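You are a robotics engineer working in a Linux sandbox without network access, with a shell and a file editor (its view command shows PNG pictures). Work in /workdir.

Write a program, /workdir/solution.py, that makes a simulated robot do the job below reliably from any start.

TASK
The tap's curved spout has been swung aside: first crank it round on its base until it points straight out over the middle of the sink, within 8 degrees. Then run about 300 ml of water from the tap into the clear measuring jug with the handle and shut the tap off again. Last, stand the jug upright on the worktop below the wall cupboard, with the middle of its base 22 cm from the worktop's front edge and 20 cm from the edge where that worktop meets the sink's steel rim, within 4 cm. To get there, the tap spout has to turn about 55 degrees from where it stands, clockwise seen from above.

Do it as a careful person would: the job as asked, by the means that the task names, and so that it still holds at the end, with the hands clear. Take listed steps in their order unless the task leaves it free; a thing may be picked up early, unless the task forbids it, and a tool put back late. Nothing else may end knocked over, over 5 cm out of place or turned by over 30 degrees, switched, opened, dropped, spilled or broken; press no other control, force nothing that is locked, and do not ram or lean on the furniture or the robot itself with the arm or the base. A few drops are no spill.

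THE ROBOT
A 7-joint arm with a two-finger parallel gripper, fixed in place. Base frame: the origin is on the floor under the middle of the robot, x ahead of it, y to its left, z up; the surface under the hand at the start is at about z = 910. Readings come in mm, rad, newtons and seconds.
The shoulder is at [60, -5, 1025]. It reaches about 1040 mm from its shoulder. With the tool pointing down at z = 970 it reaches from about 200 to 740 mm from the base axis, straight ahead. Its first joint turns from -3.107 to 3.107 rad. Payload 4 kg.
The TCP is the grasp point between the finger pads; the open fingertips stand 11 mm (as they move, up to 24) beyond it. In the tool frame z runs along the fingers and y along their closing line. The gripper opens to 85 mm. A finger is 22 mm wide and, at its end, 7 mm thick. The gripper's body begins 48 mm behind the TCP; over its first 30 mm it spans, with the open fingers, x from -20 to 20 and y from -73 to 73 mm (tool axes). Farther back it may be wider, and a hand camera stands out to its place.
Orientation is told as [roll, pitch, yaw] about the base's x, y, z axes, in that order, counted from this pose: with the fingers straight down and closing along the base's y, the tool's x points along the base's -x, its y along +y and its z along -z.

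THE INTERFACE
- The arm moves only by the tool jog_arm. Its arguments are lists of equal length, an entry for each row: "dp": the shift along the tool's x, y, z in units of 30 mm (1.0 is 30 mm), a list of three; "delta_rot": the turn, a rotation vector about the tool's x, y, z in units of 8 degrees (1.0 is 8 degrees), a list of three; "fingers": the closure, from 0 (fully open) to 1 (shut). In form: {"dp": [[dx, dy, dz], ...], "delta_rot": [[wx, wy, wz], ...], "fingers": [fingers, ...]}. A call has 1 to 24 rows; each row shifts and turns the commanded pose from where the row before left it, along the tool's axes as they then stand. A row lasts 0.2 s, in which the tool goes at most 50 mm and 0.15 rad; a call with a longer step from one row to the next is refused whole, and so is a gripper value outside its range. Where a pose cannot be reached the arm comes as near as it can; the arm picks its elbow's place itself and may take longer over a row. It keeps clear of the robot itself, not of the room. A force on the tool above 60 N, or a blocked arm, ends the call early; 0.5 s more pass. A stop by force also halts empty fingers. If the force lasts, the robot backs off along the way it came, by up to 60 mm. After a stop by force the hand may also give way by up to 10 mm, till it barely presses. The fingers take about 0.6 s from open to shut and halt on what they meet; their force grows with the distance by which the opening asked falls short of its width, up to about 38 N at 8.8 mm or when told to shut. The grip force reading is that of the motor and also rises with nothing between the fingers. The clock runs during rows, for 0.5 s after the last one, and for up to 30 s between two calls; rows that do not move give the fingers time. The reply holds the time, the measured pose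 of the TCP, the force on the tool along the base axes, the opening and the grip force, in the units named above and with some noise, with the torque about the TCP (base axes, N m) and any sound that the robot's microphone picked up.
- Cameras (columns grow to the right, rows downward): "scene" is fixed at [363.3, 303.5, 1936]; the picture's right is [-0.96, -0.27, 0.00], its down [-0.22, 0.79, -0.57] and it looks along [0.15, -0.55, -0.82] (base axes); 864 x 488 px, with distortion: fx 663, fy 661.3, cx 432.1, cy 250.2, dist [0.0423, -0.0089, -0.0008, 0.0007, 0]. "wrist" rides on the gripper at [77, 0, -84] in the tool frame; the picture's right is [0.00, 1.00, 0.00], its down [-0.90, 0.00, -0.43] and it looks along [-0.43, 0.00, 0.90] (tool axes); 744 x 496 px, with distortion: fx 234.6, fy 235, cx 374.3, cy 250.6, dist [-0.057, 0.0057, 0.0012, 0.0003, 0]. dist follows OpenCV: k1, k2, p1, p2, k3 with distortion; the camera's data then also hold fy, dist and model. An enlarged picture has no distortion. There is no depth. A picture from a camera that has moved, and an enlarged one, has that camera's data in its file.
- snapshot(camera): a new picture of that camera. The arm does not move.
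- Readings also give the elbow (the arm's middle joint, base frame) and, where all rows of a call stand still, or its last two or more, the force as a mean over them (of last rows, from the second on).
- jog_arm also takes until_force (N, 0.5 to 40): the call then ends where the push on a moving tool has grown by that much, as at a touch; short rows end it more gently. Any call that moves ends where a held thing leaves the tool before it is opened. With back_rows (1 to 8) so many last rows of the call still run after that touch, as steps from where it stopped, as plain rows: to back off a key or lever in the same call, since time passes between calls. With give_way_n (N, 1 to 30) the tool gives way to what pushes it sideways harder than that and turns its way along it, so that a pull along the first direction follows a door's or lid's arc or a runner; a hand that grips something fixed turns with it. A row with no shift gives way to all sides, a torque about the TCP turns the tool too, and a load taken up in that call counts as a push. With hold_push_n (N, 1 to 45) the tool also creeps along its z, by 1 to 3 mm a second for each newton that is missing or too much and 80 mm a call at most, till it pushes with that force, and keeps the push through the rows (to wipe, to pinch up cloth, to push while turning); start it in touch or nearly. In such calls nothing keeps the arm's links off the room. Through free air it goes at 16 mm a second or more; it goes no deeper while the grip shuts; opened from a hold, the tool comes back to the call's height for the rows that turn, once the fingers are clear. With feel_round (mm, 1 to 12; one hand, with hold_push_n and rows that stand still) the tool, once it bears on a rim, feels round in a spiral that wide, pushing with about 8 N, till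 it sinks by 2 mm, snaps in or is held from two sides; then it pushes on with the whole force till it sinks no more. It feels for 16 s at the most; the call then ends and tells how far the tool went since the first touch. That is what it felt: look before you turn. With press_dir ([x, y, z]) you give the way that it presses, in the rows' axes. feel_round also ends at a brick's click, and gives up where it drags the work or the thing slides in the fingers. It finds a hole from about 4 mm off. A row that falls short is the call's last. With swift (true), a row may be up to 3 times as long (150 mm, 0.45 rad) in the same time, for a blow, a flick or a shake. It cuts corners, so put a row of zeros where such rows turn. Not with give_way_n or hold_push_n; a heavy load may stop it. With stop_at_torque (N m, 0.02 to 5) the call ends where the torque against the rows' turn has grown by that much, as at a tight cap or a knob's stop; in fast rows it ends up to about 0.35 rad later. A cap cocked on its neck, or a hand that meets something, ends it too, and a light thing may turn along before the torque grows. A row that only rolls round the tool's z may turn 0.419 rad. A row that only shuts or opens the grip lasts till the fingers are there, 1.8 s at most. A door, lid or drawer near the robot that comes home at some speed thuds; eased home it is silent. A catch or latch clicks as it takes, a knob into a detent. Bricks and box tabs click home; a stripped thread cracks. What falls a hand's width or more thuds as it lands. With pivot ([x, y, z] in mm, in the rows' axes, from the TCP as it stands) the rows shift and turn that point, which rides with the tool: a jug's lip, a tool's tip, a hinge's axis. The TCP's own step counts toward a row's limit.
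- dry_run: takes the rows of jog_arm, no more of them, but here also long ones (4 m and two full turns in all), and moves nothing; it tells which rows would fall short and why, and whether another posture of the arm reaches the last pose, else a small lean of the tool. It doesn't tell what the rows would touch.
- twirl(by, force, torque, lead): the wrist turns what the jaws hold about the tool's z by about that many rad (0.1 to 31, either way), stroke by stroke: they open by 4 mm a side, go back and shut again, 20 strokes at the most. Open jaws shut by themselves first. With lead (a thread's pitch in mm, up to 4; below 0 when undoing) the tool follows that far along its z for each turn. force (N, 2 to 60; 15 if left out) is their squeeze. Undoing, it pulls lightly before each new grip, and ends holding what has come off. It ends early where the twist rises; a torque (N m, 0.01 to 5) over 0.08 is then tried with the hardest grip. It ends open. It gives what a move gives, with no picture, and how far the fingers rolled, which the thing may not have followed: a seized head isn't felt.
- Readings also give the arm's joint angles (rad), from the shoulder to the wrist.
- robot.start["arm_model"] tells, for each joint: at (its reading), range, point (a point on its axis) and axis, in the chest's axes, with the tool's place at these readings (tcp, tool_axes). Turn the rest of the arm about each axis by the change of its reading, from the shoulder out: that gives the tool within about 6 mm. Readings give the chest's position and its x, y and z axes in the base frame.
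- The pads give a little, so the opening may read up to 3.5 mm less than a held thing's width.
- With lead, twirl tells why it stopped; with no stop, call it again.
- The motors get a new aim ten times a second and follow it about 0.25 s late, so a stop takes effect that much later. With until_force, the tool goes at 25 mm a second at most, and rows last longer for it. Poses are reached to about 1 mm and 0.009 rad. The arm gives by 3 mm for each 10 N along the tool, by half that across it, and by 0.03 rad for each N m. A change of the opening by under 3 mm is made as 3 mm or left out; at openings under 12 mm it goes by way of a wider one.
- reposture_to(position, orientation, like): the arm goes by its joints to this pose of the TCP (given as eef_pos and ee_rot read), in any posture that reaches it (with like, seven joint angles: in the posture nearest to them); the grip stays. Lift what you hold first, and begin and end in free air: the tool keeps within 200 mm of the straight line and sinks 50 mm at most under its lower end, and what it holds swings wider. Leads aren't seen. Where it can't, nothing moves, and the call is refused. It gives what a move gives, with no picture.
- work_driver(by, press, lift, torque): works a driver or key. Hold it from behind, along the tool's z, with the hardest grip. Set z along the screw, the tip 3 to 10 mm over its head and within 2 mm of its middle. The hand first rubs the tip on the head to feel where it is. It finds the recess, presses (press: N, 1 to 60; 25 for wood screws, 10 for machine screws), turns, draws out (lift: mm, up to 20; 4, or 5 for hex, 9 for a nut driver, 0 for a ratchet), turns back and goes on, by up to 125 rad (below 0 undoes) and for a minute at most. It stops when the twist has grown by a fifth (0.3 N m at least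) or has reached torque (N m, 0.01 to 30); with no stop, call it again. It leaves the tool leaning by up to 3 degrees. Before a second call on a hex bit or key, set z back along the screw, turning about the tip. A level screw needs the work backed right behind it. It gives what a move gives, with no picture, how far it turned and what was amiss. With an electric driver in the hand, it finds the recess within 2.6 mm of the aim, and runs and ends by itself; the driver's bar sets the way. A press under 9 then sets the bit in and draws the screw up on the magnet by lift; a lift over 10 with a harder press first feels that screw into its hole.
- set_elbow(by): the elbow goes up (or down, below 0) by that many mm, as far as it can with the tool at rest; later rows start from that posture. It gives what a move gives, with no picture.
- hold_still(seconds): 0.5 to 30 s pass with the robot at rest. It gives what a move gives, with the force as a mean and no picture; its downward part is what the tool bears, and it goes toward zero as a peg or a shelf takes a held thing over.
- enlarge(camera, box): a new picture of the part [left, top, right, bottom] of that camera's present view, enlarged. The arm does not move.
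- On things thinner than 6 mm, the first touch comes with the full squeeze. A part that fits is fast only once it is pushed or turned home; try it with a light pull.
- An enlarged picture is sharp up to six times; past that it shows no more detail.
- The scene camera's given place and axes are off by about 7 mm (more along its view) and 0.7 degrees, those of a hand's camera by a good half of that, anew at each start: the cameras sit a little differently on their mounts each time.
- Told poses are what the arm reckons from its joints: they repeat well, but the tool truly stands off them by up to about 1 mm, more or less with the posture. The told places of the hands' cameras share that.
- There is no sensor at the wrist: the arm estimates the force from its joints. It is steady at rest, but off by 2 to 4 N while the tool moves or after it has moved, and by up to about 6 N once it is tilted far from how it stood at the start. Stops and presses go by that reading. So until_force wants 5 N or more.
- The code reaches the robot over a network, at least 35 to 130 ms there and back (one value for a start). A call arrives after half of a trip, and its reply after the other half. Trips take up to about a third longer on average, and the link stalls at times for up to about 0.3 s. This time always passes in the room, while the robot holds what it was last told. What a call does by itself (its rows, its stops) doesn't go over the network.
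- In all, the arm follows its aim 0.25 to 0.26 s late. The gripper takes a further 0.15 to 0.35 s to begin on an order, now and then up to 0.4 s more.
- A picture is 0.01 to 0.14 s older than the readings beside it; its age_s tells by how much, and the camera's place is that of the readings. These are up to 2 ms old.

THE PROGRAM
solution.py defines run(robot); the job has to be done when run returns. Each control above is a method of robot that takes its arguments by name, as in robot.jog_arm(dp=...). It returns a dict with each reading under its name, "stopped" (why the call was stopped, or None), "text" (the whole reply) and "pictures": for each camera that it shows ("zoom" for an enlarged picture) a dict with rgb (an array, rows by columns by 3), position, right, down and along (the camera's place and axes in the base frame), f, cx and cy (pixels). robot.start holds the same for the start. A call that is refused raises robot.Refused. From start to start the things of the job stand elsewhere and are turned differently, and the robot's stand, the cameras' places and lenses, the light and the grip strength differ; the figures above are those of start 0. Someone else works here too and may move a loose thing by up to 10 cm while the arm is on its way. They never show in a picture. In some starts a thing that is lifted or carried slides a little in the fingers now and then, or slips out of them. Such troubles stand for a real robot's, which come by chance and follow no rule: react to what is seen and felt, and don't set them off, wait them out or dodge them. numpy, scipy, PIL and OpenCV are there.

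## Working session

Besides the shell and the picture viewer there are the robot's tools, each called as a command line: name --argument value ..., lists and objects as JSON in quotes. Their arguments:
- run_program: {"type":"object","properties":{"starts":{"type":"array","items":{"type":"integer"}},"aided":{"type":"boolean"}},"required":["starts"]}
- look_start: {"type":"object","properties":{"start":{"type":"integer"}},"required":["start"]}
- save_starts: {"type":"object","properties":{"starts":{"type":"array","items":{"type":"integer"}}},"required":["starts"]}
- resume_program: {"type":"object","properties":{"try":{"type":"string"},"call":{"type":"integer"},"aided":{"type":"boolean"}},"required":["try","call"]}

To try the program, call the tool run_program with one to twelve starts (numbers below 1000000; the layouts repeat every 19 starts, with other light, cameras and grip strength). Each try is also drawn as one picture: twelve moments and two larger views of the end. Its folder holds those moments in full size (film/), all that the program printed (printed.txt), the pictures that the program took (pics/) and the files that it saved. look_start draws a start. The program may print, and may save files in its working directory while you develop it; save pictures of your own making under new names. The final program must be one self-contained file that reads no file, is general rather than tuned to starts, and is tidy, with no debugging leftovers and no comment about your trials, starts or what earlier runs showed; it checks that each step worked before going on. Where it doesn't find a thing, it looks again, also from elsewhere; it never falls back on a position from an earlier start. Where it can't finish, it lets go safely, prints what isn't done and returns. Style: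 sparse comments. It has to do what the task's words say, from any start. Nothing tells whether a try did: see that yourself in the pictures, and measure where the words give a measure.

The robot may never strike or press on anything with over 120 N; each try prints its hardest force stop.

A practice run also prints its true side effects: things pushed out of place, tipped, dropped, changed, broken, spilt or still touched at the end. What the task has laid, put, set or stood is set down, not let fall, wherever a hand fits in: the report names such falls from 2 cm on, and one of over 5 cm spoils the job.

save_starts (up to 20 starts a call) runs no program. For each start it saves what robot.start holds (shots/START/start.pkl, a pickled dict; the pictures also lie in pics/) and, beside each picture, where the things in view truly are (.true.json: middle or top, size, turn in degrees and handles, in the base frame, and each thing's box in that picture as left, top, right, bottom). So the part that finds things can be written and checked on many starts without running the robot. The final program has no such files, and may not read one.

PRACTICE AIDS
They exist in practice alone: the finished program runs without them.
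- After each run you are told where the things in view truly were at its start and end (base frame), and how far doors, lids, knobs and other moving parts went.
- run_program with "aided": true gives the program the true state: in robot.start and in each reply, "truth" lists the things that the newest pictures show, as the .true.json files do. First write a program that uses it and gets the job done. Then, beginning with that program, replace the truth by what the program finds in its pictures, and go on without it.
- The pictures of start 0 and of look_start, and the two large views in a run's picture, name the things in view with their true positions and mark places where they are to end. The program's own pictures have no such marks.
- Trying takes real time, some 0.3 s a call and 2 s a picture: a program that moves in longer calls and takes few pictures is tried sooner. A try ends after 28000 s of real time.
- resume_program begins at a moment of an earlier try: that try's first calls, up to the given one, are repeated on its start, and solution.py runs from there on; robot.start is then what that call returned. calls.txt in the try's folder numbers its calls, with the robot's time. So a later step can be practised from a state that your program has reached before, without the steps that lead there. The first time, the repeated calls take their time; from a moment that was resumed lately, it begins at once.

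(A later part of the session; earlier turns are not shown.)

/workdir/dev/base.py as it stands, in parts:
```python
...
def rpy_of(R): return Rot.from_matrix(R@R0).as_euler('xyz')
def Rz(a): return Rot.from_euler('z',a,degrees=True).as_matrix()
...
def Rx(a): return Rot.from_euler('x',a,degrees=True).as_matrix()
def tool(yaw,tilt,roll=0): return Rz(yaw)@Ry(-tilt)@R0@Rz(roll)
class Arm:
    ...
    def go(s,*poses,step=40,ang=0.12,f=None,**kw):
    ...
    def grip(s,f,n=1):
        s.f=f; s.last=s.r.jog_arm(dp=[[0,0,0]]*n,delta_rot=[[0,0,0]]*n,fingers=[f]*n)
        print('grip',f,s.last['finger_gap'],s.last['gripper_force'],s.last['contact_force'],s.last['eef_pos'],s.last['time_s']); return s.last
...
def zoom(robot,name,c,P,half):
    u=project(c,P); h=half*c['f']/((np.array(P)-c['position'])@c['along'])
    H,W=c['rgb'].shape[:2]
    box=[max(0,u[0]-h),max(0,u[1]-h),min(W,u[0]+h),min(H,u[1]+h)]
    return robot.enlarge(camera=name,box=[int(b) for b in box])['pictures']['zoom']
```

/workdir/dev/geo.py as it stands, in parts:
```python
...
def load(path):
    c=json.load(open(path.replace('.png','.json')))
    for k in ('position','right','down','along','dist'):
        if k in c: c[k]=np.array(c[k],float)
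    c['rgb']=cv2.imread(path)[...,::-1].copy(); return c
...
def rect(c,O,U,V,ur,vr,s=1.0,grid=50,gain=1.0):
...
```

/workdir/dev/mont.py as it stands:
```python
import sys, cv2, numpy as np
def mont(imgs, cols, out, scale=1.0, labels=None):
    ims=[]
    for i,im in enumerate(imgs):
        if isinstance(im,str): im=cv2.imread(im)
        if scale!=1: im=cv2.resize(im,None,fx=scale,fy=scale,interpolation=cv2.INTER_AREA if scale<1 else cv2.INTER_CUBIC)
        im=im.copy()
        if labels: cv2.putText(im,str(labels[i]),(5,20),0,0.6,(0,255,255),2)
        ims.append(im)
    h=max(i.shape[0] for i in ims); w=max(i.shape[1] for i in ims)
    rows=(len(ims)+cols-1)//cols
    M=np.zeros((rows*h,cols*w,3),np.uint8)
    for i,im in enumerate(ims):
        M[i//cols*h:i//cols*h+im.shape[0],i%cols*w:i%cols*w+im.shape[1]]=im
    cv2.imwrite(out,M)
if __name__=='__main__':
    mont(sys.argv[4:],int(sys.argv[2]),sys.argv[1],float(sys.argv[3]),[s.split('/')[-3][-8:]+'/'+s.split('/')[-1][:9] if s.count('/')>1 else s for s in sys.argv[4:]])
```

View /workdir/view/a.png

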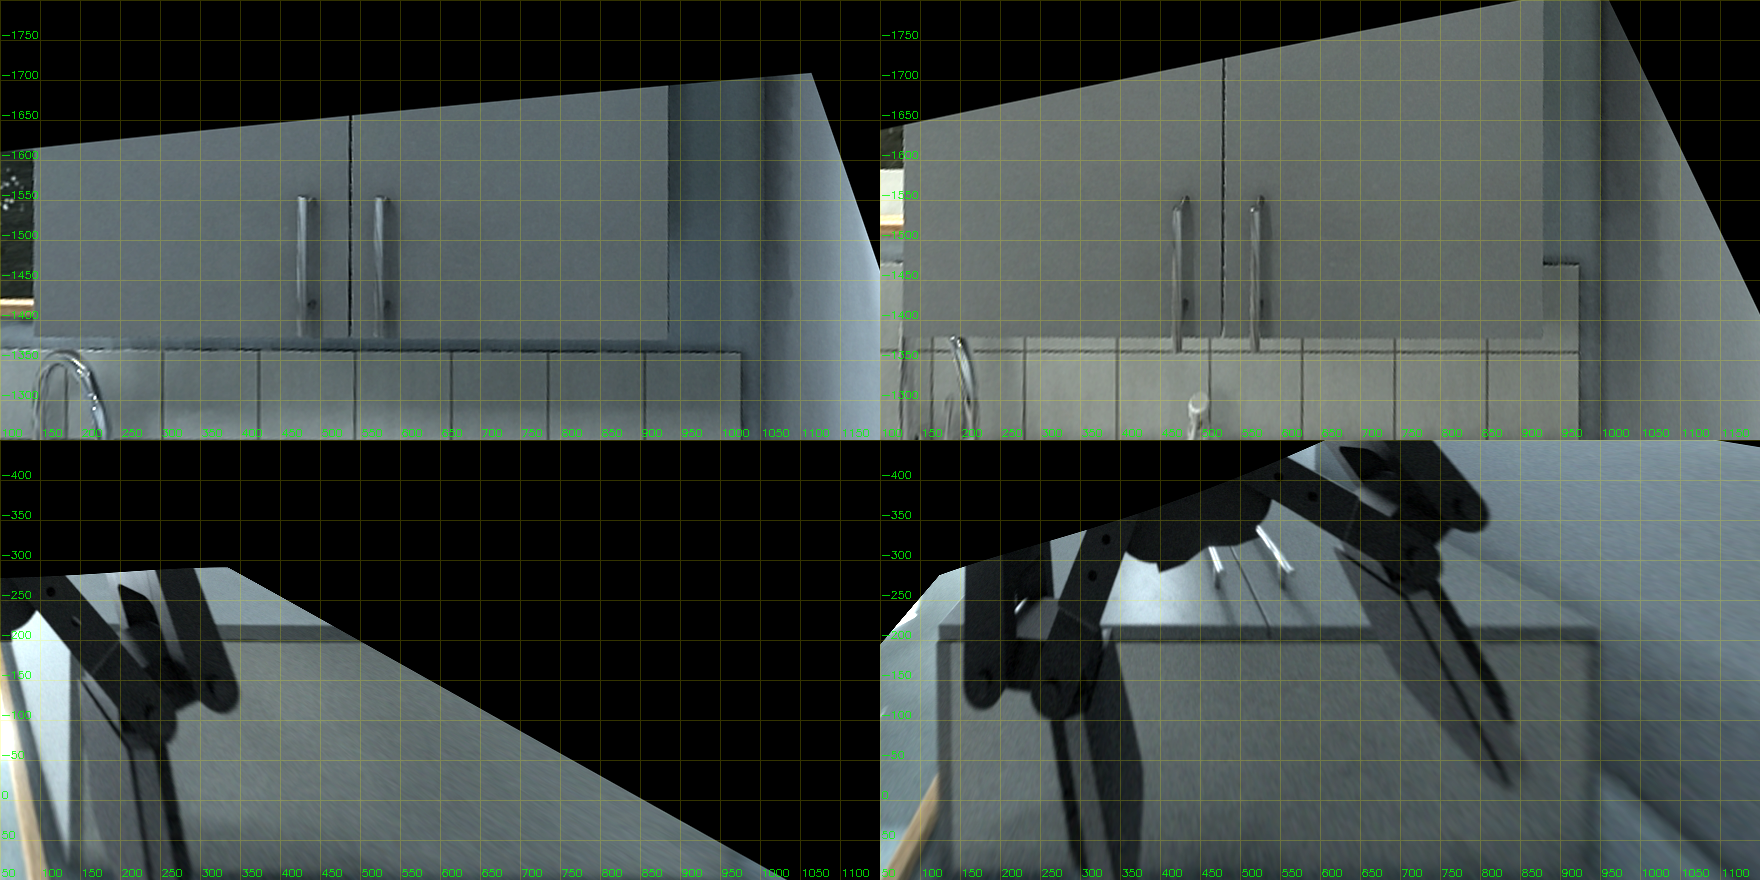

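```bash
cd /workdir/dev; cat > kin.py <<'E'
class Kin:
    def __init__(s,start):
        m=start['arm_model']; C=np.array(start['chest axes'],float).T; o=np.array(start['chest position'],float)
        s.q0=np.array(m['at']); s.lim=np.array(m['range'])
        s.pt=np.array(m['point'])@C.T+o; s.ax=np.array(m['axis'])@C.T; s.ax/=np.linalg.norm(s.ax,axis=1)[:,None]
        s.tcp=C@m['tcp']+o; s.R=C@np.array(m['tool_axes']).T
    def fk(s,q):
        R=np.eye(3); t=np.zeros(3); pts=np.empty((7,3)); axs=np.empty((7,3))
        W=Rot.from_rotvec(s.ax*(q-s.q0)[:,None]).as_matrix()
        for i in range(7):
            pts[i]=R@s.pt[i]+t; axs[i]=R@s.ax[i]
            R=R@W[i]; t=pts[i]-R@s.pt[i]
        return R@s.tcp+t,R@s.R,pts,axs
    def ik(s,p,R,q=None):
        if q is None:
            w=p-310*R[:,2]-s.pt[1]; az=np.arctan2(w[1],w[0]); q=np.array([az,0.3,0,1.4,0,1.0,0])
        q=np.array(q,float)
        for it in range(80):
            P,Q,pts,axs=s.fk(q)
            e=np.r_[(p-P)/300,Rot.from_matrix(R@Q.T).as_rotvec(),-0.3*q[2]]
            J=np.vstack([np.cross(axs,P-pts).T/300,axs.T,0.3*np.eye(7)[2]])
            if np.abs(e).max()<1e-3: return q
            d=np.linalg.solve(J.T@J+1e-3*np.eye(7),J.T@e); q=np.clip(q+d*min(1,0.4/np.abs(d).max()),s.lim[:,0],s.lim[:,1])
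        return None
E
cat > t1.py <<'E'
def run(robot):
    A=Arm(robot); S=robot.start['pictures']['scene']; K=Kin(robot.start)
    O=np.array([778,-80,0.])
    def T(y,t): return tool(y,t,180)
    def snap(*zs):
        r=robot.snapshot(camera='wrist'); c=r['pictures']['wrist']
        for P,h in zs: zoom(robot,'wrist',c,P,h)
    p=np.array([400,-80,1250.]); R=T(0,30); q=K.ik(p,R); print(q)
    A.last=robot.reposture_to(position=p.tolist(),orientation=rpy_of(R).tolist(),like=q.tolist()); print(A.last['text'])
    snap()
    def sp(a,back=0):
        R=T(a-30,55); return O+Rz(a)@[-190,0,1152]-back*R[:,2],R
    A.go(sp(55,90),f=0.3); snap()
    zoom(robot,'scene',S,A.p+[-100,0,80],200)
    A.go(sp(55),step=20)
    A.grip(1)
    for a in (45,30,15,0): A.go(*[sp(b) for b in np.linspace(a+(10 if a==45 else 15),a,6)[1:]],step=15)
    A.grip(0.3)
    A.go(sp(0,90)); snap()
    h=-53; c=np.array([492,-425,0.])-13.5*Rz(h)[:,0]
    def G(c,psi,side,z,back=0):
        R=Rz(psi)@Rx(4*side*-1)@tool(0,30,180)
        return np.r_[c[:2],z]+Rz(psi)@[-2.5,side*57.5,0]-back*R[:,2],R
    A.go((np.array([420,-250,1200.]),T(-40,30)))
    A.go(G(c,-53,-1,1040,80),f=0.55); snap()
    A.go(G(c,-53,-1,1040),step=20)
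    A.grip(1); snap(); zoom(robot,'scene',S,A.p,120)
    print(robot.hold_still(seconds=1)['contact_force'])
    A.go(G(c,-53,-1,1070),step=10); snap(); zoom(robot,'scene',S,A.p,120)
    r=robot.hold_still(seconds=1); print(r['contact_force'],[t for t in r.get('truth',[]) if 'jug' in t['name']])
    A.go(G(O+[-270,0,0],-10,-1,1070),step=30)
    A.go(G(O+[-270,0,0],-10,-1,895),step=30)
    A.go(G(O+[-190,0,0],-10,-1,895),step=20); snap(); robot.snapshot(camera='scene')
    A.go(G(O+[-190,0,0],-10,-1,855),step=3,until_force=6); print(A.last['text'])
    snap()
    A.grip(0.55)
    A.go((A.p-70*A.R[:,2],A.R),step=20); snap(); r=robot.snapshot(camera='scene'); print([t for t in r.get('truth',[]) if 'jug' in t['name']])
E
cat base.py kin.py t1.py > ../solution.py
```

```text
(no output)
```

run_program --starts '[0]' --aided true

```text
start 0: the program ran to its end; ended at 50 s after 37 calls; force stops 0; side effects: none; picture: runs/005_start0/film.png
truly, at the start (base frame, mm): tap spout middle [733.0, -144.0, 1182.0], turned to 55.0 degrees (shut 0.0, open 60.0); measuring jug middle [492.0, -425.0, 982.0], turned -53.0 degrees; right sink unit worktop top [538.0, -752.0, 910.0], turned -90.0 degrees
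truly, at the end (base frame, mm): tap spout middle [700.0, -79.0, 1182.0], turned to -0.6 degrees (shut 0.0, open 60.0); measuring jug middle [575.0, -583.0, 982.0], turned -40.0 degrees; right sink unit worktop top [538.0, -752.0, 910.0], turned -90.0 degrees; tap lever middle [778.0, -140.0, 982.0], turned to -0.0 degrees (shut 0.0, open 40.0); plug middle [772.0, 110.0, 926.0], turned -90.0 degrees
truly, parts that move: tap spout turns from 0 (shut) to 60 (open) degrees: 55 at the start, -0.6 to 55 on the way, -0.6 at the end; tap lever turns from 0 (shut) to 40 (open) degrees: -0 at the start, -0 to -0 on the way, -0 at the end; soap pump slides from 0 (shut) to 13 (open) mm: -0 at the start, -0 to -0 on the way, -0 at the end
 -0.2] [-0.004  0.002 -0.005] F [-1.9, -0.4, 2.3] T [0.06, -0.13, 0.27] gap 60.1 t 27.5 [0.168, -0.112, 0.642, 1.583, 0.182, 1.138, -0.244]
go [ 409. -418. 1109.] err [-0.1 -0.9 -0.1] [-0.     0.002  0.001] F [0.1, 0.2, 1.7] T [-0.11, -0.05, 0.09] gap 38.0 t 29.1 [-0.201, 0.246, 0.915, 1.595, -0.407, 0.908, 0.281]
go [ 436. -447. 1040.] err [ 2.3 -1.1 30.2] [-0.01  -0.049 -0.004] F [-0.4, 6.7, 43.3] T [-0.08, -0.15, -0.04] gap 43.2 t 30.6 [-0.305, 0.353, 0.827, 1.62, -0.565, 0.768, 0.391]
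grip 1 0.0 30.7 [0.3, 0.4, 1.7] [436.8, -446.1, 1039.3] 32.2
[-0.2, -1.0, 2.5]
go [ 436. -447. 1070.] err [-0.   0.1  0.5] [ 0.004  0.002 -0.   ] F [-2.3, 0.6, 2.9] T [-0.05, -0.21, 0.02] gap 0.0 t 35.5 [-0.307, 0.372, 0.84, 1.567, -0.525, 0.848, 0.353]
[-2.2, 0.6, 2.8] [{'name': 'measuring jug', 'centre': [575.0, -583.0, 982.0], 'size': [173.0, 120.0, 145.0], 'yaw': -40.0, 'tilt': 0, 'foot_top_z': [910.0, 1055.0], 'handles': [[637.0, -634.0, 990.0]]}]
go [ 496. -136. 1070.] err [-1.   0.5 -0.7] [ 0.006 -0.003  0.002] F [0.1, -1.6, 1.0] T [0.07, -0.07, 0.14] gap 0.0 t 40.1 [0.094, 0.012, 0.532, 1.915, -0.284, 0.737, 0.407]
go [ 496. -136.  895.] err [ 0.4  0.7 -0.1] [-0.001  0.002 -0.003] F [0.6, -0.3, 0.9] T [-0.07, -0.07, 0.14] gap 0.0 t 41.9 [-0.368, 0.321, 0.075, 2.232, -1.164, 0.23, 1.339]
go [ 576. -136.  895.] err [ 0.   0.2 -0.2] [-0.006  0.003  0.004] F [0.4, -0.8, 0.4] T [0.08, -0.16, 0.17] gap 0.0 t 43.3 [-0.175, 0.449, 0.234, 2.007, -0.96, 0.316, 1.042]
go [ 576. -136.  855.] err [ 1.1  0.1 -0.7] [-0.001  0.002 -0.004] F [-0.1, 0.1, 3.5] T [-0.25, 0.03, -0.1] gap 0.0 t 46.9 [-0.361, 0.534, -0.023, 2.04, -1.157, 0.145, 1.265]
time_s: 46.9
eef_pos: [576.7, -136.1, 854.3]
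ee_rot: [-0.084, 0.52, 2.922]
contact_force: [-0.1, 0.1, 3.5]
torque: [-0.25, 0.03, -0.1]
finger_gap: 0.0
gripper_force: 30.5
joint angles: [-0.361, 0.534, -0.023, 2.04, -1.157, 0.145, 1.265]
elbow: [258.9, -81.1, 1387.0]
joints allow a turn about the tool's z of: [4.538, -4.189]
chest position: [0.1, 0.0, 1024.7]
chest axes: [[1.0, 0.0, 0.0], [0.0, 1.0, 0.0], [0.0, 0.0, 1.0]]
grip 0.55 38.0 0.0 [-0.2, 0.2, 3.4] [576.7, -136.2, 854.6] 48.5
go [ 541. -134.  915.] err [-1.4  0.8 -0.2] [-0.001 -0.002  0.001] F [-0.2, -2.0, 1.2] T [0.22, 0.04, 0.03] gap 38.0 t 49.9 [-0.182, 0.347, 0.244, 2.094, -0.913, 0.321, 1.016]
[{'name': 'measuring jug', 'centre': [575.0, -583.0, 982.0], 'size': [173.0, 120.0, 145.0], 'yaw': -40.0, 'tilt': 0, 'foot_top_z': [910.0, 1055.0], 'handles': [[637.0, -634.0, 990.0]]}]
```

```bash
cd /workdir; head -40 runs/005_start0/printed.txt | cut -c1-220; ls runs/005_start0/pics/*.png | xargs -n1 basename | tr '\n' ' ';  python3 dev/mont.py view/a.png 3 0.75 $(ls runs/005_start0/pics/*.png | tail -n +3 | head -9)
```

```text
[-4.14065512e-01 -2.42259209e-01  8.52551226e-05  1.54008828e+00
 -2.07106941e-01  1.36180301e+00  4.07214040e-01]
time_s: 9.2
eef_pos: [399.8, -80.0, 1249.9]
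ee_rot: [-0.002, 0.524, 3.137]
contact_force: [-0.3, -0.6, 3.1]
torque: [0.04, 0.18, 0.14]
finger_gap: 85.3
gripper_force: 0.1
joint angles: [-0.394, -0.244, 0.012, 1.541, -0.201, 1.36, 0.396]
elbow: [-35.9, 33.8, 1433.0]
chest position: [-0.0, -0.2, 1024.5]
chest axes: [[1.0, 0.0, 0.0], [0.0, 1.0, 0.0], [0.0, 0.0, 1.0]]
go [ 602. -267. 1204.] err [1.4 0.4 0.1] [-0.006  0.005  0.006] F [0.9, 0.8, 0.8] T [-0.24, -0.01, -0.23] gap 60.3 t 11.3 [-0.661, 0.44, 0.354, 1.225, -1.107, 1.424, 1.552]
go [ 669. -236. 1152.] err [0.1 0.  0.2] [ 0.004 -0.003 -0.005] F [1.6, 0.0, -0.5] T [-0.14, 0.01, -0.14] gap 60.3 t 13.2 [-0.553, 0.506, 0.311, 1.288, -1.145, 1.227, 1.578]
grip 1 22.4 37.6 [1.5, -0.3, -0.3] [669.2, -235.4, 1152.6] 14.8
go [ 644. -214. 1152.] err [ 0.4 -0.1  0.6] [ 0.007 -0.006 -0.002] F [4.6, 0.8, 2.6] T [-0.32, -0.2, -0.4] gap 22.4 t 16.3 [-0.456, 0.337, 0.33, 1.55, -1.147, 0.983, 1.541]
go [ 613. -175. 1152.] err [0.2 0.  0.6] [ 0.002  0.004 -0.   ] F [3.6, -0.3, 6.7] T [0.09, 0.28, -0.03] gap 22.4 t 17.9 [-0.246, 0.124, 0.321, 1.813, -1.023, 0.567, 1.262]
go [ 594. -129. 1152.] err [ 0.6 -2.7  1. ] [-0.006 -0.     0.005] F [6.1, 2.1, 4.4] T [-0.47, -0.28, -0.43] gap 22.4 t 20.1 [0.042, 0.005, 0.281, 1.941, 0.047, 0.237, -0.054]
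go [ 588.  -80. 1152.] err [-0.2  2.   1.1] [-0.002 -0.     0.   ] F [6.3, -1.9, 7.7] T [-0.23, 0.36, 0.02] gap 22.4 t 22.2 [0.223, 0.044, 0.075, 1.899, 1.031, 0.632, -1.363]
grip 0.3 60.1 0.1 [0.9, -0.7, 3.1] [587.8, -77.8, 1153.1] 24.4
go [ 524.  -43. 1204.] err [-2.1 -0.7 -2. ] [-0.001 -0.     0.001] F [0.8, -1.0, 1.0] T [-0.03, 0.12, 0.19] gap 60.1 t 25.6 [0.298, -0.124, -0.021, 1.895, 0.932, 0.864, -1.292]
go [ 420. -250. 1200.] err [-0.7  0.5 -0.2] [-0.004  0.002 -0.005] F [-1.9, -0.4, 2.3] T [0.06, -0.13, 0.27] gap 60.1 t 27.5 [0.168, -0.112, 0.642, 1.583, 0.182, 1.138, -0.244]
go [ 409. -418. 1109.] err [-0.1 -0.9 -0.1] [-0.     0.002  0.001] F [0.1, 0.2, 1.7] T [-0.11, -0.05, 0.09] gap 38.0 t 29.1 [-0.201, 0.246, 0.915, 1.595, -0.407, 0.908, 0.281]
go [ 436. -447. 1040.] err [ 2.3 -1.1 30.2] [-0.01  -0.049 -0.004] F [-0.4, 6.7, 43.3] T [-0.08, -0.15, -0.04] gap 43.2 t 30.6 [-0.305, 0.353, 0.827, 1.62, -0.565, 0.768, 0.391]
grip 1 0.0 30.7 [0.3, 0.4, 1.7] [436.8, -446.1, 1039.3] 32.2
[-0.2, -1.0, 2.5]
go [ 436. -447. 1070.] err [-0.   0.1  0.5] [ 0.004  0.002 -0.   ] F [-2.3, 0.6, 2.9] T [-0.05, -0.21, 0.02] gap 0.0 t 35.5 [-0.307, 0.372, 0.84, 1.567, -0.525, 0.848, 0.353]
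[-2.2, 0.6, 2.8] [{'name': 'measuring jug', 'centre': [575.0, -583.0, 982.0], 'size': [173.0, 120.0, 145.0], 'yaw': -40.0, 'tilt': 0, 'foot_top_z': [910.0, 1055.0], 'handles': [[637.0, -634.0, 990.0]]}]
go [ 496. -136. 1070.] err [-1.   0.5 -0.7] [ 0.006 -0.003  0.002] F [0.1, -1.6, 1.0] T [0.07, -0.07, 0.14] gap 0.0 t 40.1 [0.094, 0.012, 0.532, 1.915, -0.284, 0.737, 0.407]
go [ 496. -136.  895.] err [ 0.4  0.7 -0.1] [-0.001  0.002 -0.003] F [0.6, -0.3, 0.9] T [-0.07, -0.07, 0.14] gap 0.0 t 41.9 [-0.368, 0.321, 0.075, 2.232, -1.164, 0.23, 1.339]
go [ 576. -136.  895.] err [ 0.   0.2 -0.2] [-0.006  0.003  0.004] F [0.4, -0.8, 0.4] T [0.08, -0.16, 0.17] gap 0.0 t 43.3 [-0.175, 0.449, 0.234, 2.007, -0.96, 0.316, 1.042]
go [ 576. -136.  855.] err [ 1.1  0.1 -0.7] [-0.001  0.002 -0.004] F [-0.1, 0.1, 3.5] T [-0.25, 0.03, -0.1] gap 0.0 t 46.9 [-0.361, 0.534, -0.023, 2.04, -1.157, 0.145, 1.265]
time_s: 46.9
eef_pos: [576.7, -136.1, 854.3]
ee_rot: [-0.084, 0.52, 2.922]
contact_force: [-0.1, 0.1, 3.5]
torque: [-0.25, 0.03, -0.1]
finger_gap: 0.0
gripper_force: 30.5
000_scene.png 000_wrist.png 003_wrist.png 005_wrist.png 006_zoom.png 018_wrist.png 021_wrist.png 025_wrist.png 026_zoom.png 029_wrist.png 030_zoom.png 037_wrist.png 038_scene.png 040_wrist.png 044_wrist.png 045_scene.png 
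```

View /workdir/view/a.png

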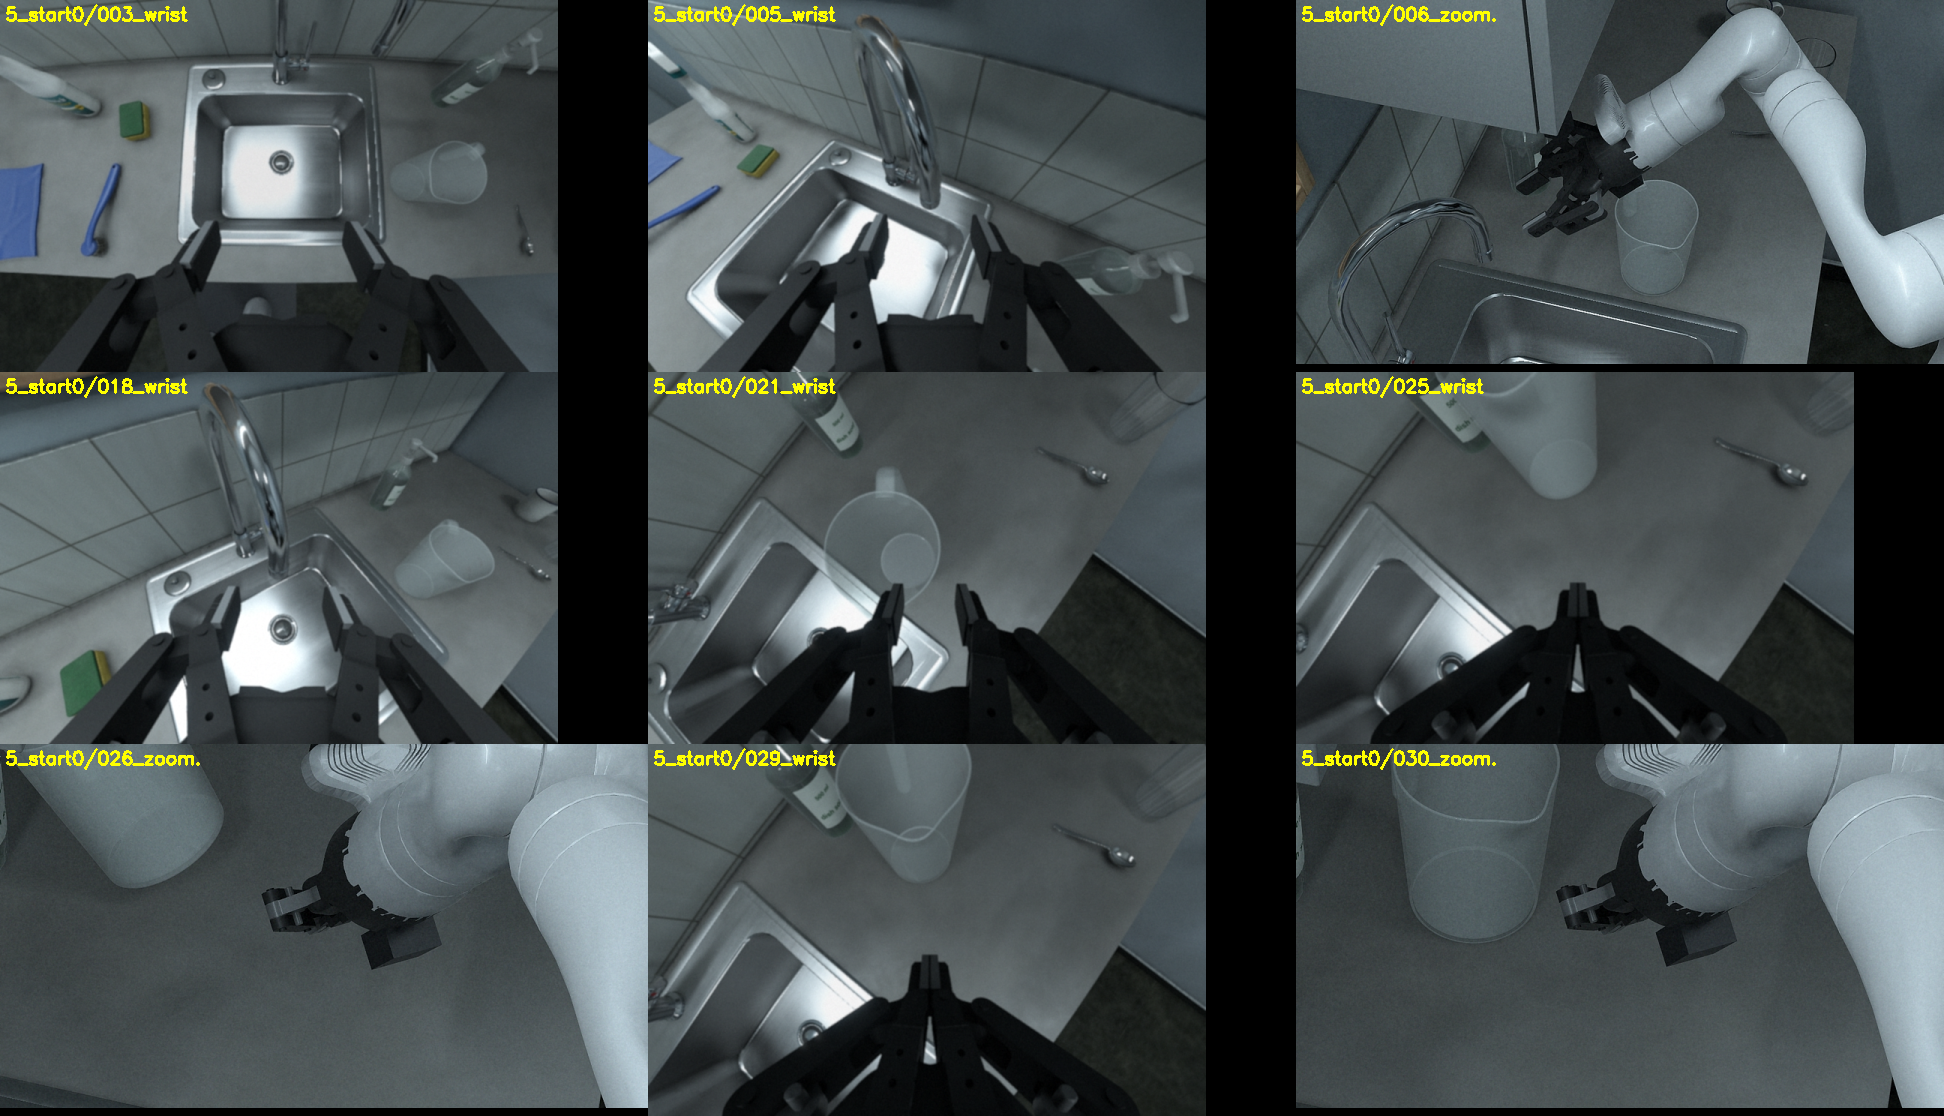

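```bash
cd /workdir/dev; cat > m4.py <<'E'
from geo import *
from mont import mont
d='/workdir/runs/005_start0/pics/'
U=Rz(-53)[:,0];V=Rz(-53)[:,1]
c=np.array([492,-425,1055])-13.5*U
ims=[rect(load(d+n+'.png'),c,-V,-U,(-110,110),(-120,100),2.5,grid=10,gain=1.5) for n in ('021_wrist','018_wrist','006_zoom')]
mont(ims,3,'/workdir/view/a.png')
E
python3 m4.py; cat ../runs/005_start0/calls.txt | tr '\n' ';'; ls ../runs/005_start0/film
```

```text
1 9.2 s reposture_to;2 9.3 s snapshot;3 11.3 s jog_arm;4 11.4 s snapshot;5 11.5 s enlarge;6 13.2 s jog_arm;7 14.8 s jog_arm;8 16.3 s jog_arm;9 17.9 s jog_arm;10 20.1 s jog_arm;11 22.2 s jog_arm;12 24.4 s jog_arm;13 25.6 s jog_arm;14 25.7 s snapshot;15 27.5 s jog_arm;16 29.1 s jog_arm;17 29.2 s snapshot;18 30.6 s jog_arm;19 32.2 s jog_arm;20 32.3 s snapshot;21 32.5 s enlarge;22 34.1 s hold_still;23 35.5 s jog_arm;24 35.5 s snapshot;25 35.7 s enlarge;26 37.3 s hold_still;27 40.1 s jog_arm;28 41.9 s jog_arm;29 43.3 s jog_arm;30 43.4 s snapshot;31 43.5 s snapshot;32 46.9 s jog_arm;33 47.0 s snapshot;34 48.5 s jog_arm;35 49.9 s jog_arm;36 49.9 s snapshot;37 50.0 s snapshot;00_0s.png
01_9s.png
02_15s.png
03_20s.png
04_26s.png
05_32s.png
06_37s.png
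07_43s.png
08_44s.png
09_50s.png
10_50s.png
11_50s.png
```

View /workdir/view/a.png

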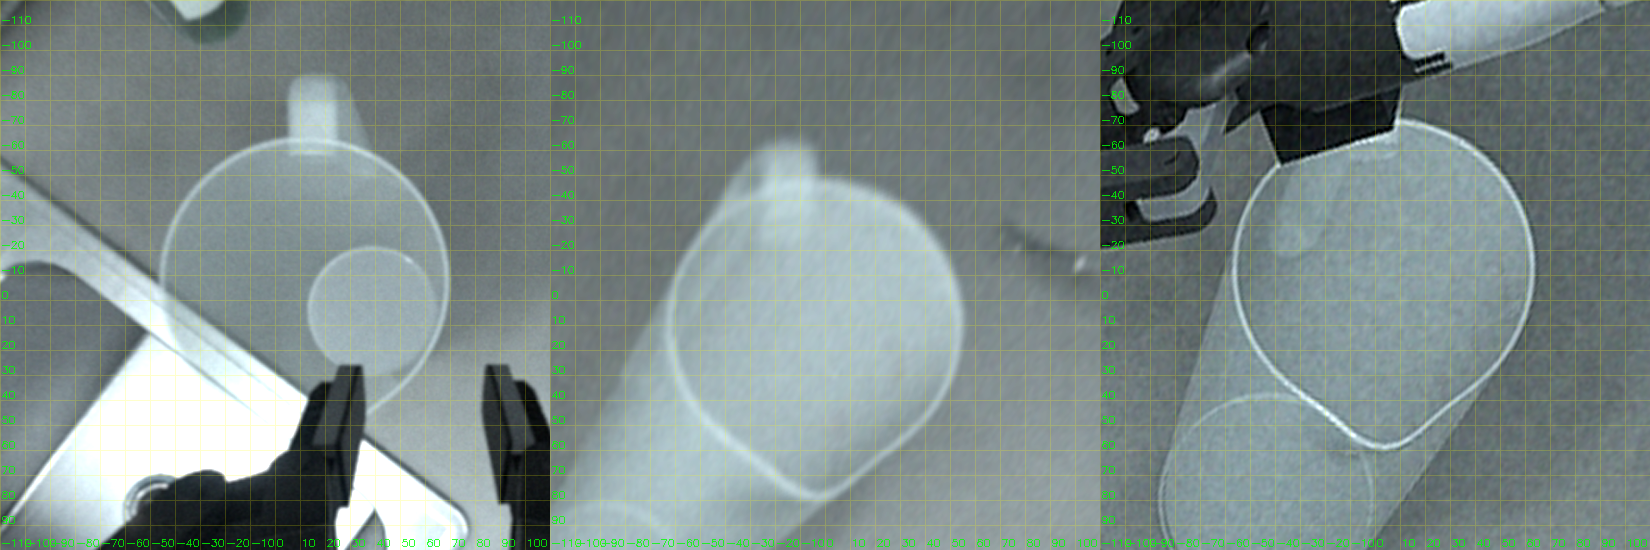

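```bash
cd /workdir/dev; cat > t2.py <<'E'
def run(robot):
    A=Arm(robot); A.f=0.55
    def snap():
        r=robot.snapshot(camera='wrist'); print([t for t in r.get('truth',[]) if 'jug' in t['name']])
    robot.hold_still(seconds=1); snap()
    p,R=A.p,A.R
    for d in (30,45,55,65,80):
        A.go((p+d*R[:,2],R),step=4,until_force=6); snap()
        if A.last['stopped']: break
    S=robot.snapshot(camera='scene')['pictures']['scene']; zoom(robot,'scene',S,A.p,100)
E
cat base.py kin.py t2.py > ../solution.py
```

```text
(no output)
```

resume_program --try "005_start0" --call 17 --aided true

```text
start 0: the program ran to its end; ended at 35 s after 8 calls; force stops 0; side effects: none; picture: runs/006_start0/film.png
truly, at the start (base frame, mm): tap spout middle [733.0, -144.0, 1182.0], turned to 55.0 degrees (shut 0.0, open 60.0); measuring jug middle [492.0, -425.0, 982.0], turned -53.0 degrees; right sink unit worktop top [538.0, -752.0, 910.0], turned -90.0 degrees
truly, at the end (base frame, mm): tap spout middle [700.0, -79.0, 1182.0], turned to -0.6 degrees (shut 0.0, open 60.0); measuring jug middle [490.0, -497.0, 982.0], turned -54.0 degrees; right sink unit worktop top [538.0, -752.0, 910.0], turned -90.0 degrees; soap pump collar middle [728.0, -540.0, 997.0], turned 90.0 degrees; soap pump bottle middle [728.0, -540.0, 991.0], turned 90.0 degrees; teaspoon middle [348.0, -750.0, 917.0], turned -175.0 degrees
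truly, parts that move: tap spout turns from 0 (shut) to 60 (open) degrees: 55 at the start, -0.6 to 55 on the way, -0.6 at the end; tap lever turns from 0 (shut) to 40 (open) degrees: -0 at the start, -0 to -0 on the way, -0 at the end
[{'name': 'measuring jug', 'centre': [488.0, -495.0, 982.0], 'size': [173.0, 120.0, 145.0], 'yaw': -54.0, 'tilt': 0, 'foot_top_z': [910.0, 1055.0], 'handles': [[536.0, -560.0, 990.0]]}]
go [ 419. -430. 1083.] err [0.4 0.9 0.6] [-0.    -0.002  0.   ] F [-0.8, -0.8, 3.2] T [0.05, 0.03, 0.14] gap 38.0 t 33.1 [-0.248, 0.3, 0.88, 1.62, -0.473, 0.848, 0.332]
[{'name': 'measuring jug', 'centre': [488.0, -495.0, 982.0], 'size': [173.0, 120.0, 145.0], 'yaw': -54.0, 'tilt': 0, 'foot_top_z': [910.0, 1055.0], 'handles': [[536.0, -560.0, 990.0]]}]
STOPPED stopped in row 4: the force on the tool changed by as much as was asked; the commanded pose now lies on the row's line, as far along as the tool got
go [ 424. -435. 1070.] err [-0.9  1.8  5.2] [-0.    -0.002  0.   ] F [-0.7, -0.3, 3.2] T [0.07, 0.1, 0.11] gap 38.0 t 34.8 [-0.269, 0.321, 0.864, 1.62, -0.497, 0.833, 0.351]
[{'name': 'measuring jug', 'centre': [490.0, -497.0, 982.0], 'size': [173.0, 120.0, 145.0], 'yaw': -54.0, 'tilt': 0, 'foot_top_z': [910.0, 1055.0], 'handles': [[537.0, -562.0, 990.0]]}]
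```

```bash
cd /workdir/dev; cat > t3.py <<'E'
def run(robot):
    A=Arm(robot); A.f=0.55; O=np.array([778,-80,0.])
    def T(y,t): return tool(y,t,180)
    def snap(*zs):
        r=robot.snapshot(camera='wrist'); j=[t for t in r.get('truth',[]) if 'jug' in t['name']]; print(j)
        for P,h in zs: zoom(robot,'wrist',r['pictures']['wrist'],P,h)
        return j
    robot.hold_still(seconds=1); j=snap()[0]
    S=robot.snapshot(camera='scene')['pictures']['scene']
    h=j['yaw']; c=np.array(j['centre'])-14.5*Rz(h)[:,0]
    def G(c,psi,side,z,back=0):
        R=Rz(psi)@Rx(4*side*-1)@tool(0,30,180)
        return np.r_[c[:2],z]+Rz(psi)@[-2.5,side*57,0]-back*R[:,2],R
    A.go(G(c,h,-1,1040,80),f=0.55); snap()
    A.go(G(c,h,-1,1040),step=5,until_force=8)
    A.grip(1); snap(); zoom(robot,'scene',S,A.p,120)
    print(robot.hold_still(seconds=1)['contact_force'])
    A.go(G(c,h,-1,1070),step=10); snap(); zoom(robot,'scene',S,A.p,120)
    r=robot.hold_still(seconds=1); print(r['contact_force'])
    A.go(G(O+[-270,0,0],-10,-1,1070),step=30)
    A.go(G(O+[-270,0,0],-10,-1,895),step=30)
    A.go(G(O+[-190,0,0],-10,-1,895),step=20); snap(); robot.snapshot(camera='scene')
    A.go(G(O+[-190,0,0],-10,-1,855),step=3,until_force=6)
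    snap()
    A.grip(0.55)
    A.go((A.p-70*A.R[:,2],A.R),step=20); snap(); r=robot.snapshot(camera='scene'); print([t for t in r.get('truth',[]) if 'jug' in t['name']])
E
cat base.py kin.py t3.py > ../solution.py
```

```text
(no output)
```

resume_program --try "005_start0" --call 17 --aided true

```text
start 0: the program ran to its end; ended at 55 s after 25 calls; force stops 0; side effects: none; picture: runs/007_start0/film.png
truly, at the start (base frame, mm): tap spout middle [733.0, -144.0, 1182.0], turned to 55.0 degrees (shut 0.0, open 60.0); measuring jug middle [492.0, -425.0, 982.0], turned -53.0 degrees; right sink unit worktop top [538.0, -752.0, 910.0], turned -90.0 degrees
truly, at the end (base frame, mm): tap spout middle [700.0, -79.0, 1182.0], turned to -0.6 degrees (shut 0.0, open 60.0); measuring jug middle [611.0, -87.0, 812.0], turned -22.0 degrees; right sink unit worktop top [538.0, -752.0, 910.0], turned -90.0 degrees; tap lever middle [778.0, -140.0, 982.0], turned to -0.0 degrees (shut 0.0, open 40.0); plug middle [772.0, 110.0, 926.0], turned -90.0 degrees; soap pump bottle middle [728.0, -540.0, 991.0], turned 90.0 degrees
truly, parts that move: tap spout turns from 0 (shut) to 60 (open) degrees: 55 at the start, -0.6 to 55 on the way, -0.6 at the end; soap pump slides from 0 (shut) to 13 (open) mm: -0 at the start, -0 to -0 on the way, -0 at the end; tap lever turns from 0 (shut) to 40 (open) degrees: -0 at the start, -0 to -0 on the way, -0 at the end
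.672, 0.864, 0.492]
grip 1 6.8 38.4 [-0.8, 0.0, 2.8] [432.1, -514.1, 1040.5] 37.5
[{'name': 'measuring jug', 'centre': [488.0, -494.0, 983.0], 'size': [173.0, 120.0, 145.0], 'yaw': -52.0, 'tilt': 1, 'foot_top_z': [909.0, 1058.0], 'handles': [[538.0, -557.0, 991.0]]}]
[-0.9, -0.1, 2.8]
go [ 432. -515. 1070.] err [ 0.2  0.1 -0.4] [ 0.004 -0.002 -0.006] F [0.0, -0.8, 1.5] T [0.14, 0.06, 0.07] gap 6.8 t 40.6 [-0.48, 0.501, 0.827, 1.396, -0.656, 0.942, 0.454]
[{'name': 'measuring jug', 'centre': [488.0, -495.0, 1013.0], 'size': [173.0, 120.0, 145.0], 'yaw': -52.0, 'tilt': 1, 'foot_top_z': [939.0, 1087.0], 'handles': [[537.0, -559.0, 1021.0]]}]
[-0.7, -0.3, 1.5]
go [ 496. -136. 1070.] err [-1.4  0.5  0.5] [-0.002 -0.002  0.005] F [-3.1, 0.1, 0.3] T [-0.36, -0.21, -0.06] gap 6.0 t 45.6 [0.065, 0.012, 0.508, 1.911, -0.297, 0.745, 0.426]
go [ 496. -136.  895.] err [ 0.1 -1.  -1.2] [-0.001 -0.002  0.003] F [1.5, -0.3, 0.4] T [-0.28, 0.46, 0.13] gap 6.0 t 47.5 [-0.4, 0.325, 0.044, 2.236, -1.185, 0.222, 1.372]
go [ 576. -136.  895.] err [-0.1  0.5  0.8] [ 0.004 -0.002 -0.003] F [-0.7, -0.4, 0.3] T [-0.18, 0.13, -0.03] gap 6.0 t 48.9 [-0.166, 0.445, 0.232, 2.014, -0.956, 0.3, 1.025]
[{'name': 'measuring jug', 'centre': [609.0, -84.0, 837.0], 'size': [173.0, 120.0, 145.0], 'yaw': -13.0, 'tilt': 6, 'foot_top_z': [754.0, 919.0], 'handles': [[687.0, -101.0, 852.0]]}]
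STOPPED stopped in row 9: the force on the tool changed by as much as was asked; the commanded pose now lies on the row's line, as far along as the tool got
go [ 576. -136.  855.] err [ 0.2 -0.  21.9] [-0.002  0.004 -0.006] F [-1.9, -0.1, 0.3] T [-0.09, -0.2, -0.16] gap 6.0 t 51.6 [-0.241, 0.483, 0.138, 2.025, -1.033, 0.248, 1.114]
[{'name': 'measuring jug', 'centre': [610.0, -84.0, 818.0], 'size': [173.0, 120.0, 145.0], 'yaw': -13.0, 'tilt': 6, 'foot_top_z': [736.0, 901.0], 'handles': [[687.0, -102.0, 833.0]]}]
grip 0.55 38.0 0.1 [-2.2, 0.0, 0.5] [575.7, -135.8, 876.8] 53.1
go [ 541. -134.  937.] err [-1.   0.9  0.2] [ 0.    -0.002  0.   ] F [-0.9, 0.9, 2.4] T [-0.21, -0.04, 0.02] gap 38.0 t 54.5 [-0.098, 0.305, 0.346, 2.061, -0.792, 0.396, 0.885]
[{'name': 'measuring jug', 'centre': [611.0, -87.0, 812.0], 'size': [173.0, 120.0, 145.0], 'yaw': -22.0, 'tilt': 0, 'foot_top_z': [740.0, 885.0], 'handles': [[685.0, -116.0, 820.0]]}]
[{'name': 'measuring jug', 'centre': [611.0, -87.0, 812.0], 'size': [173.0, 120.0, 145.0], 'yaw': -22.0, 'tilt': 0, 'foot_top_z': [740.0, 885.0], 'handles': [[685.0, -116.0, 820.0]]}]
```

```bash
cd /workdir; head -8 runs/007_start0/printed.txt | cut -c1-220; python3 dev/mont.py view/a.png 3 0.75 $(ls runs/007_start0/pics/*.png | tail -n 9)
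```

```text
[{'name': 'measuring jug', 'centre': [488.0, -495.0, 982.0], 'size': [173.0, 120.0, 145.0], 'yaw': -54.0, 'tilt': 0, 'foot_top_z': [910.0, 1055.0], 'handles': [[536.0, -560.0, 990.0]]}]
go [ 404. -485. 1109.] err [0.9 0.  0.4] [0.002 0.002 0.003] F [0.1, 1.6, 1.5] T [-0.37, 0.14, -0.15] gap 38.0 t 32.0 [-0.424, 0.384, 0.862, 1.426, -0.555, 1.0, 0.412]
[{'name': 'measuring jug', 'centre': [488.0, -495.0, 982.0], 'size': [173.0, 120.0, 145.0], 'yaw': -54.0, 'tilt': 0, 'foot_top_z': [910.0, 1055.0], 'handles': [[536.0, -560.0, 990.0]]}]
go [ 432. -515. 1040.] err [0.3 0.7 0.5] [0.004 0.    0.004] F [-1.7, 0.7, 3.0] T [-0.09, -0.05, 0.12] gap 38.0 t 36.1 [-0.503, 0.515, 0.775, 1.457, -0.672, 0.864, 0.492]
grip 1 6.8 38.4 [-0.8, 0.0, 2.8] [432.1, -514.1, 1040.5] 37.5
[{'name': 'measuring jug', 'centre': [488.0, -494.0, 983.0], 'size': [173.0, 120.0, 145.0], 'yaw': -52.0, 'tilt': 1, 'foot_top_z': [909.0, 1058.0], 'handles': [[538.0, -557.0, 991.0]]}]
[-0.9, -0.1, 2.8]
go [ 432. -515. 1070.] err [ 0.2  0.1 -0.4] [ 0.004 -0.002 -0.006] F [0.0, -0.8, 1.5] T [0.14, 0.06, 0.07] gap 6.8 t 40.6 [-0.48, 0.501, 0.827, 1.396, -0.656, 0.942, 0.454]
```

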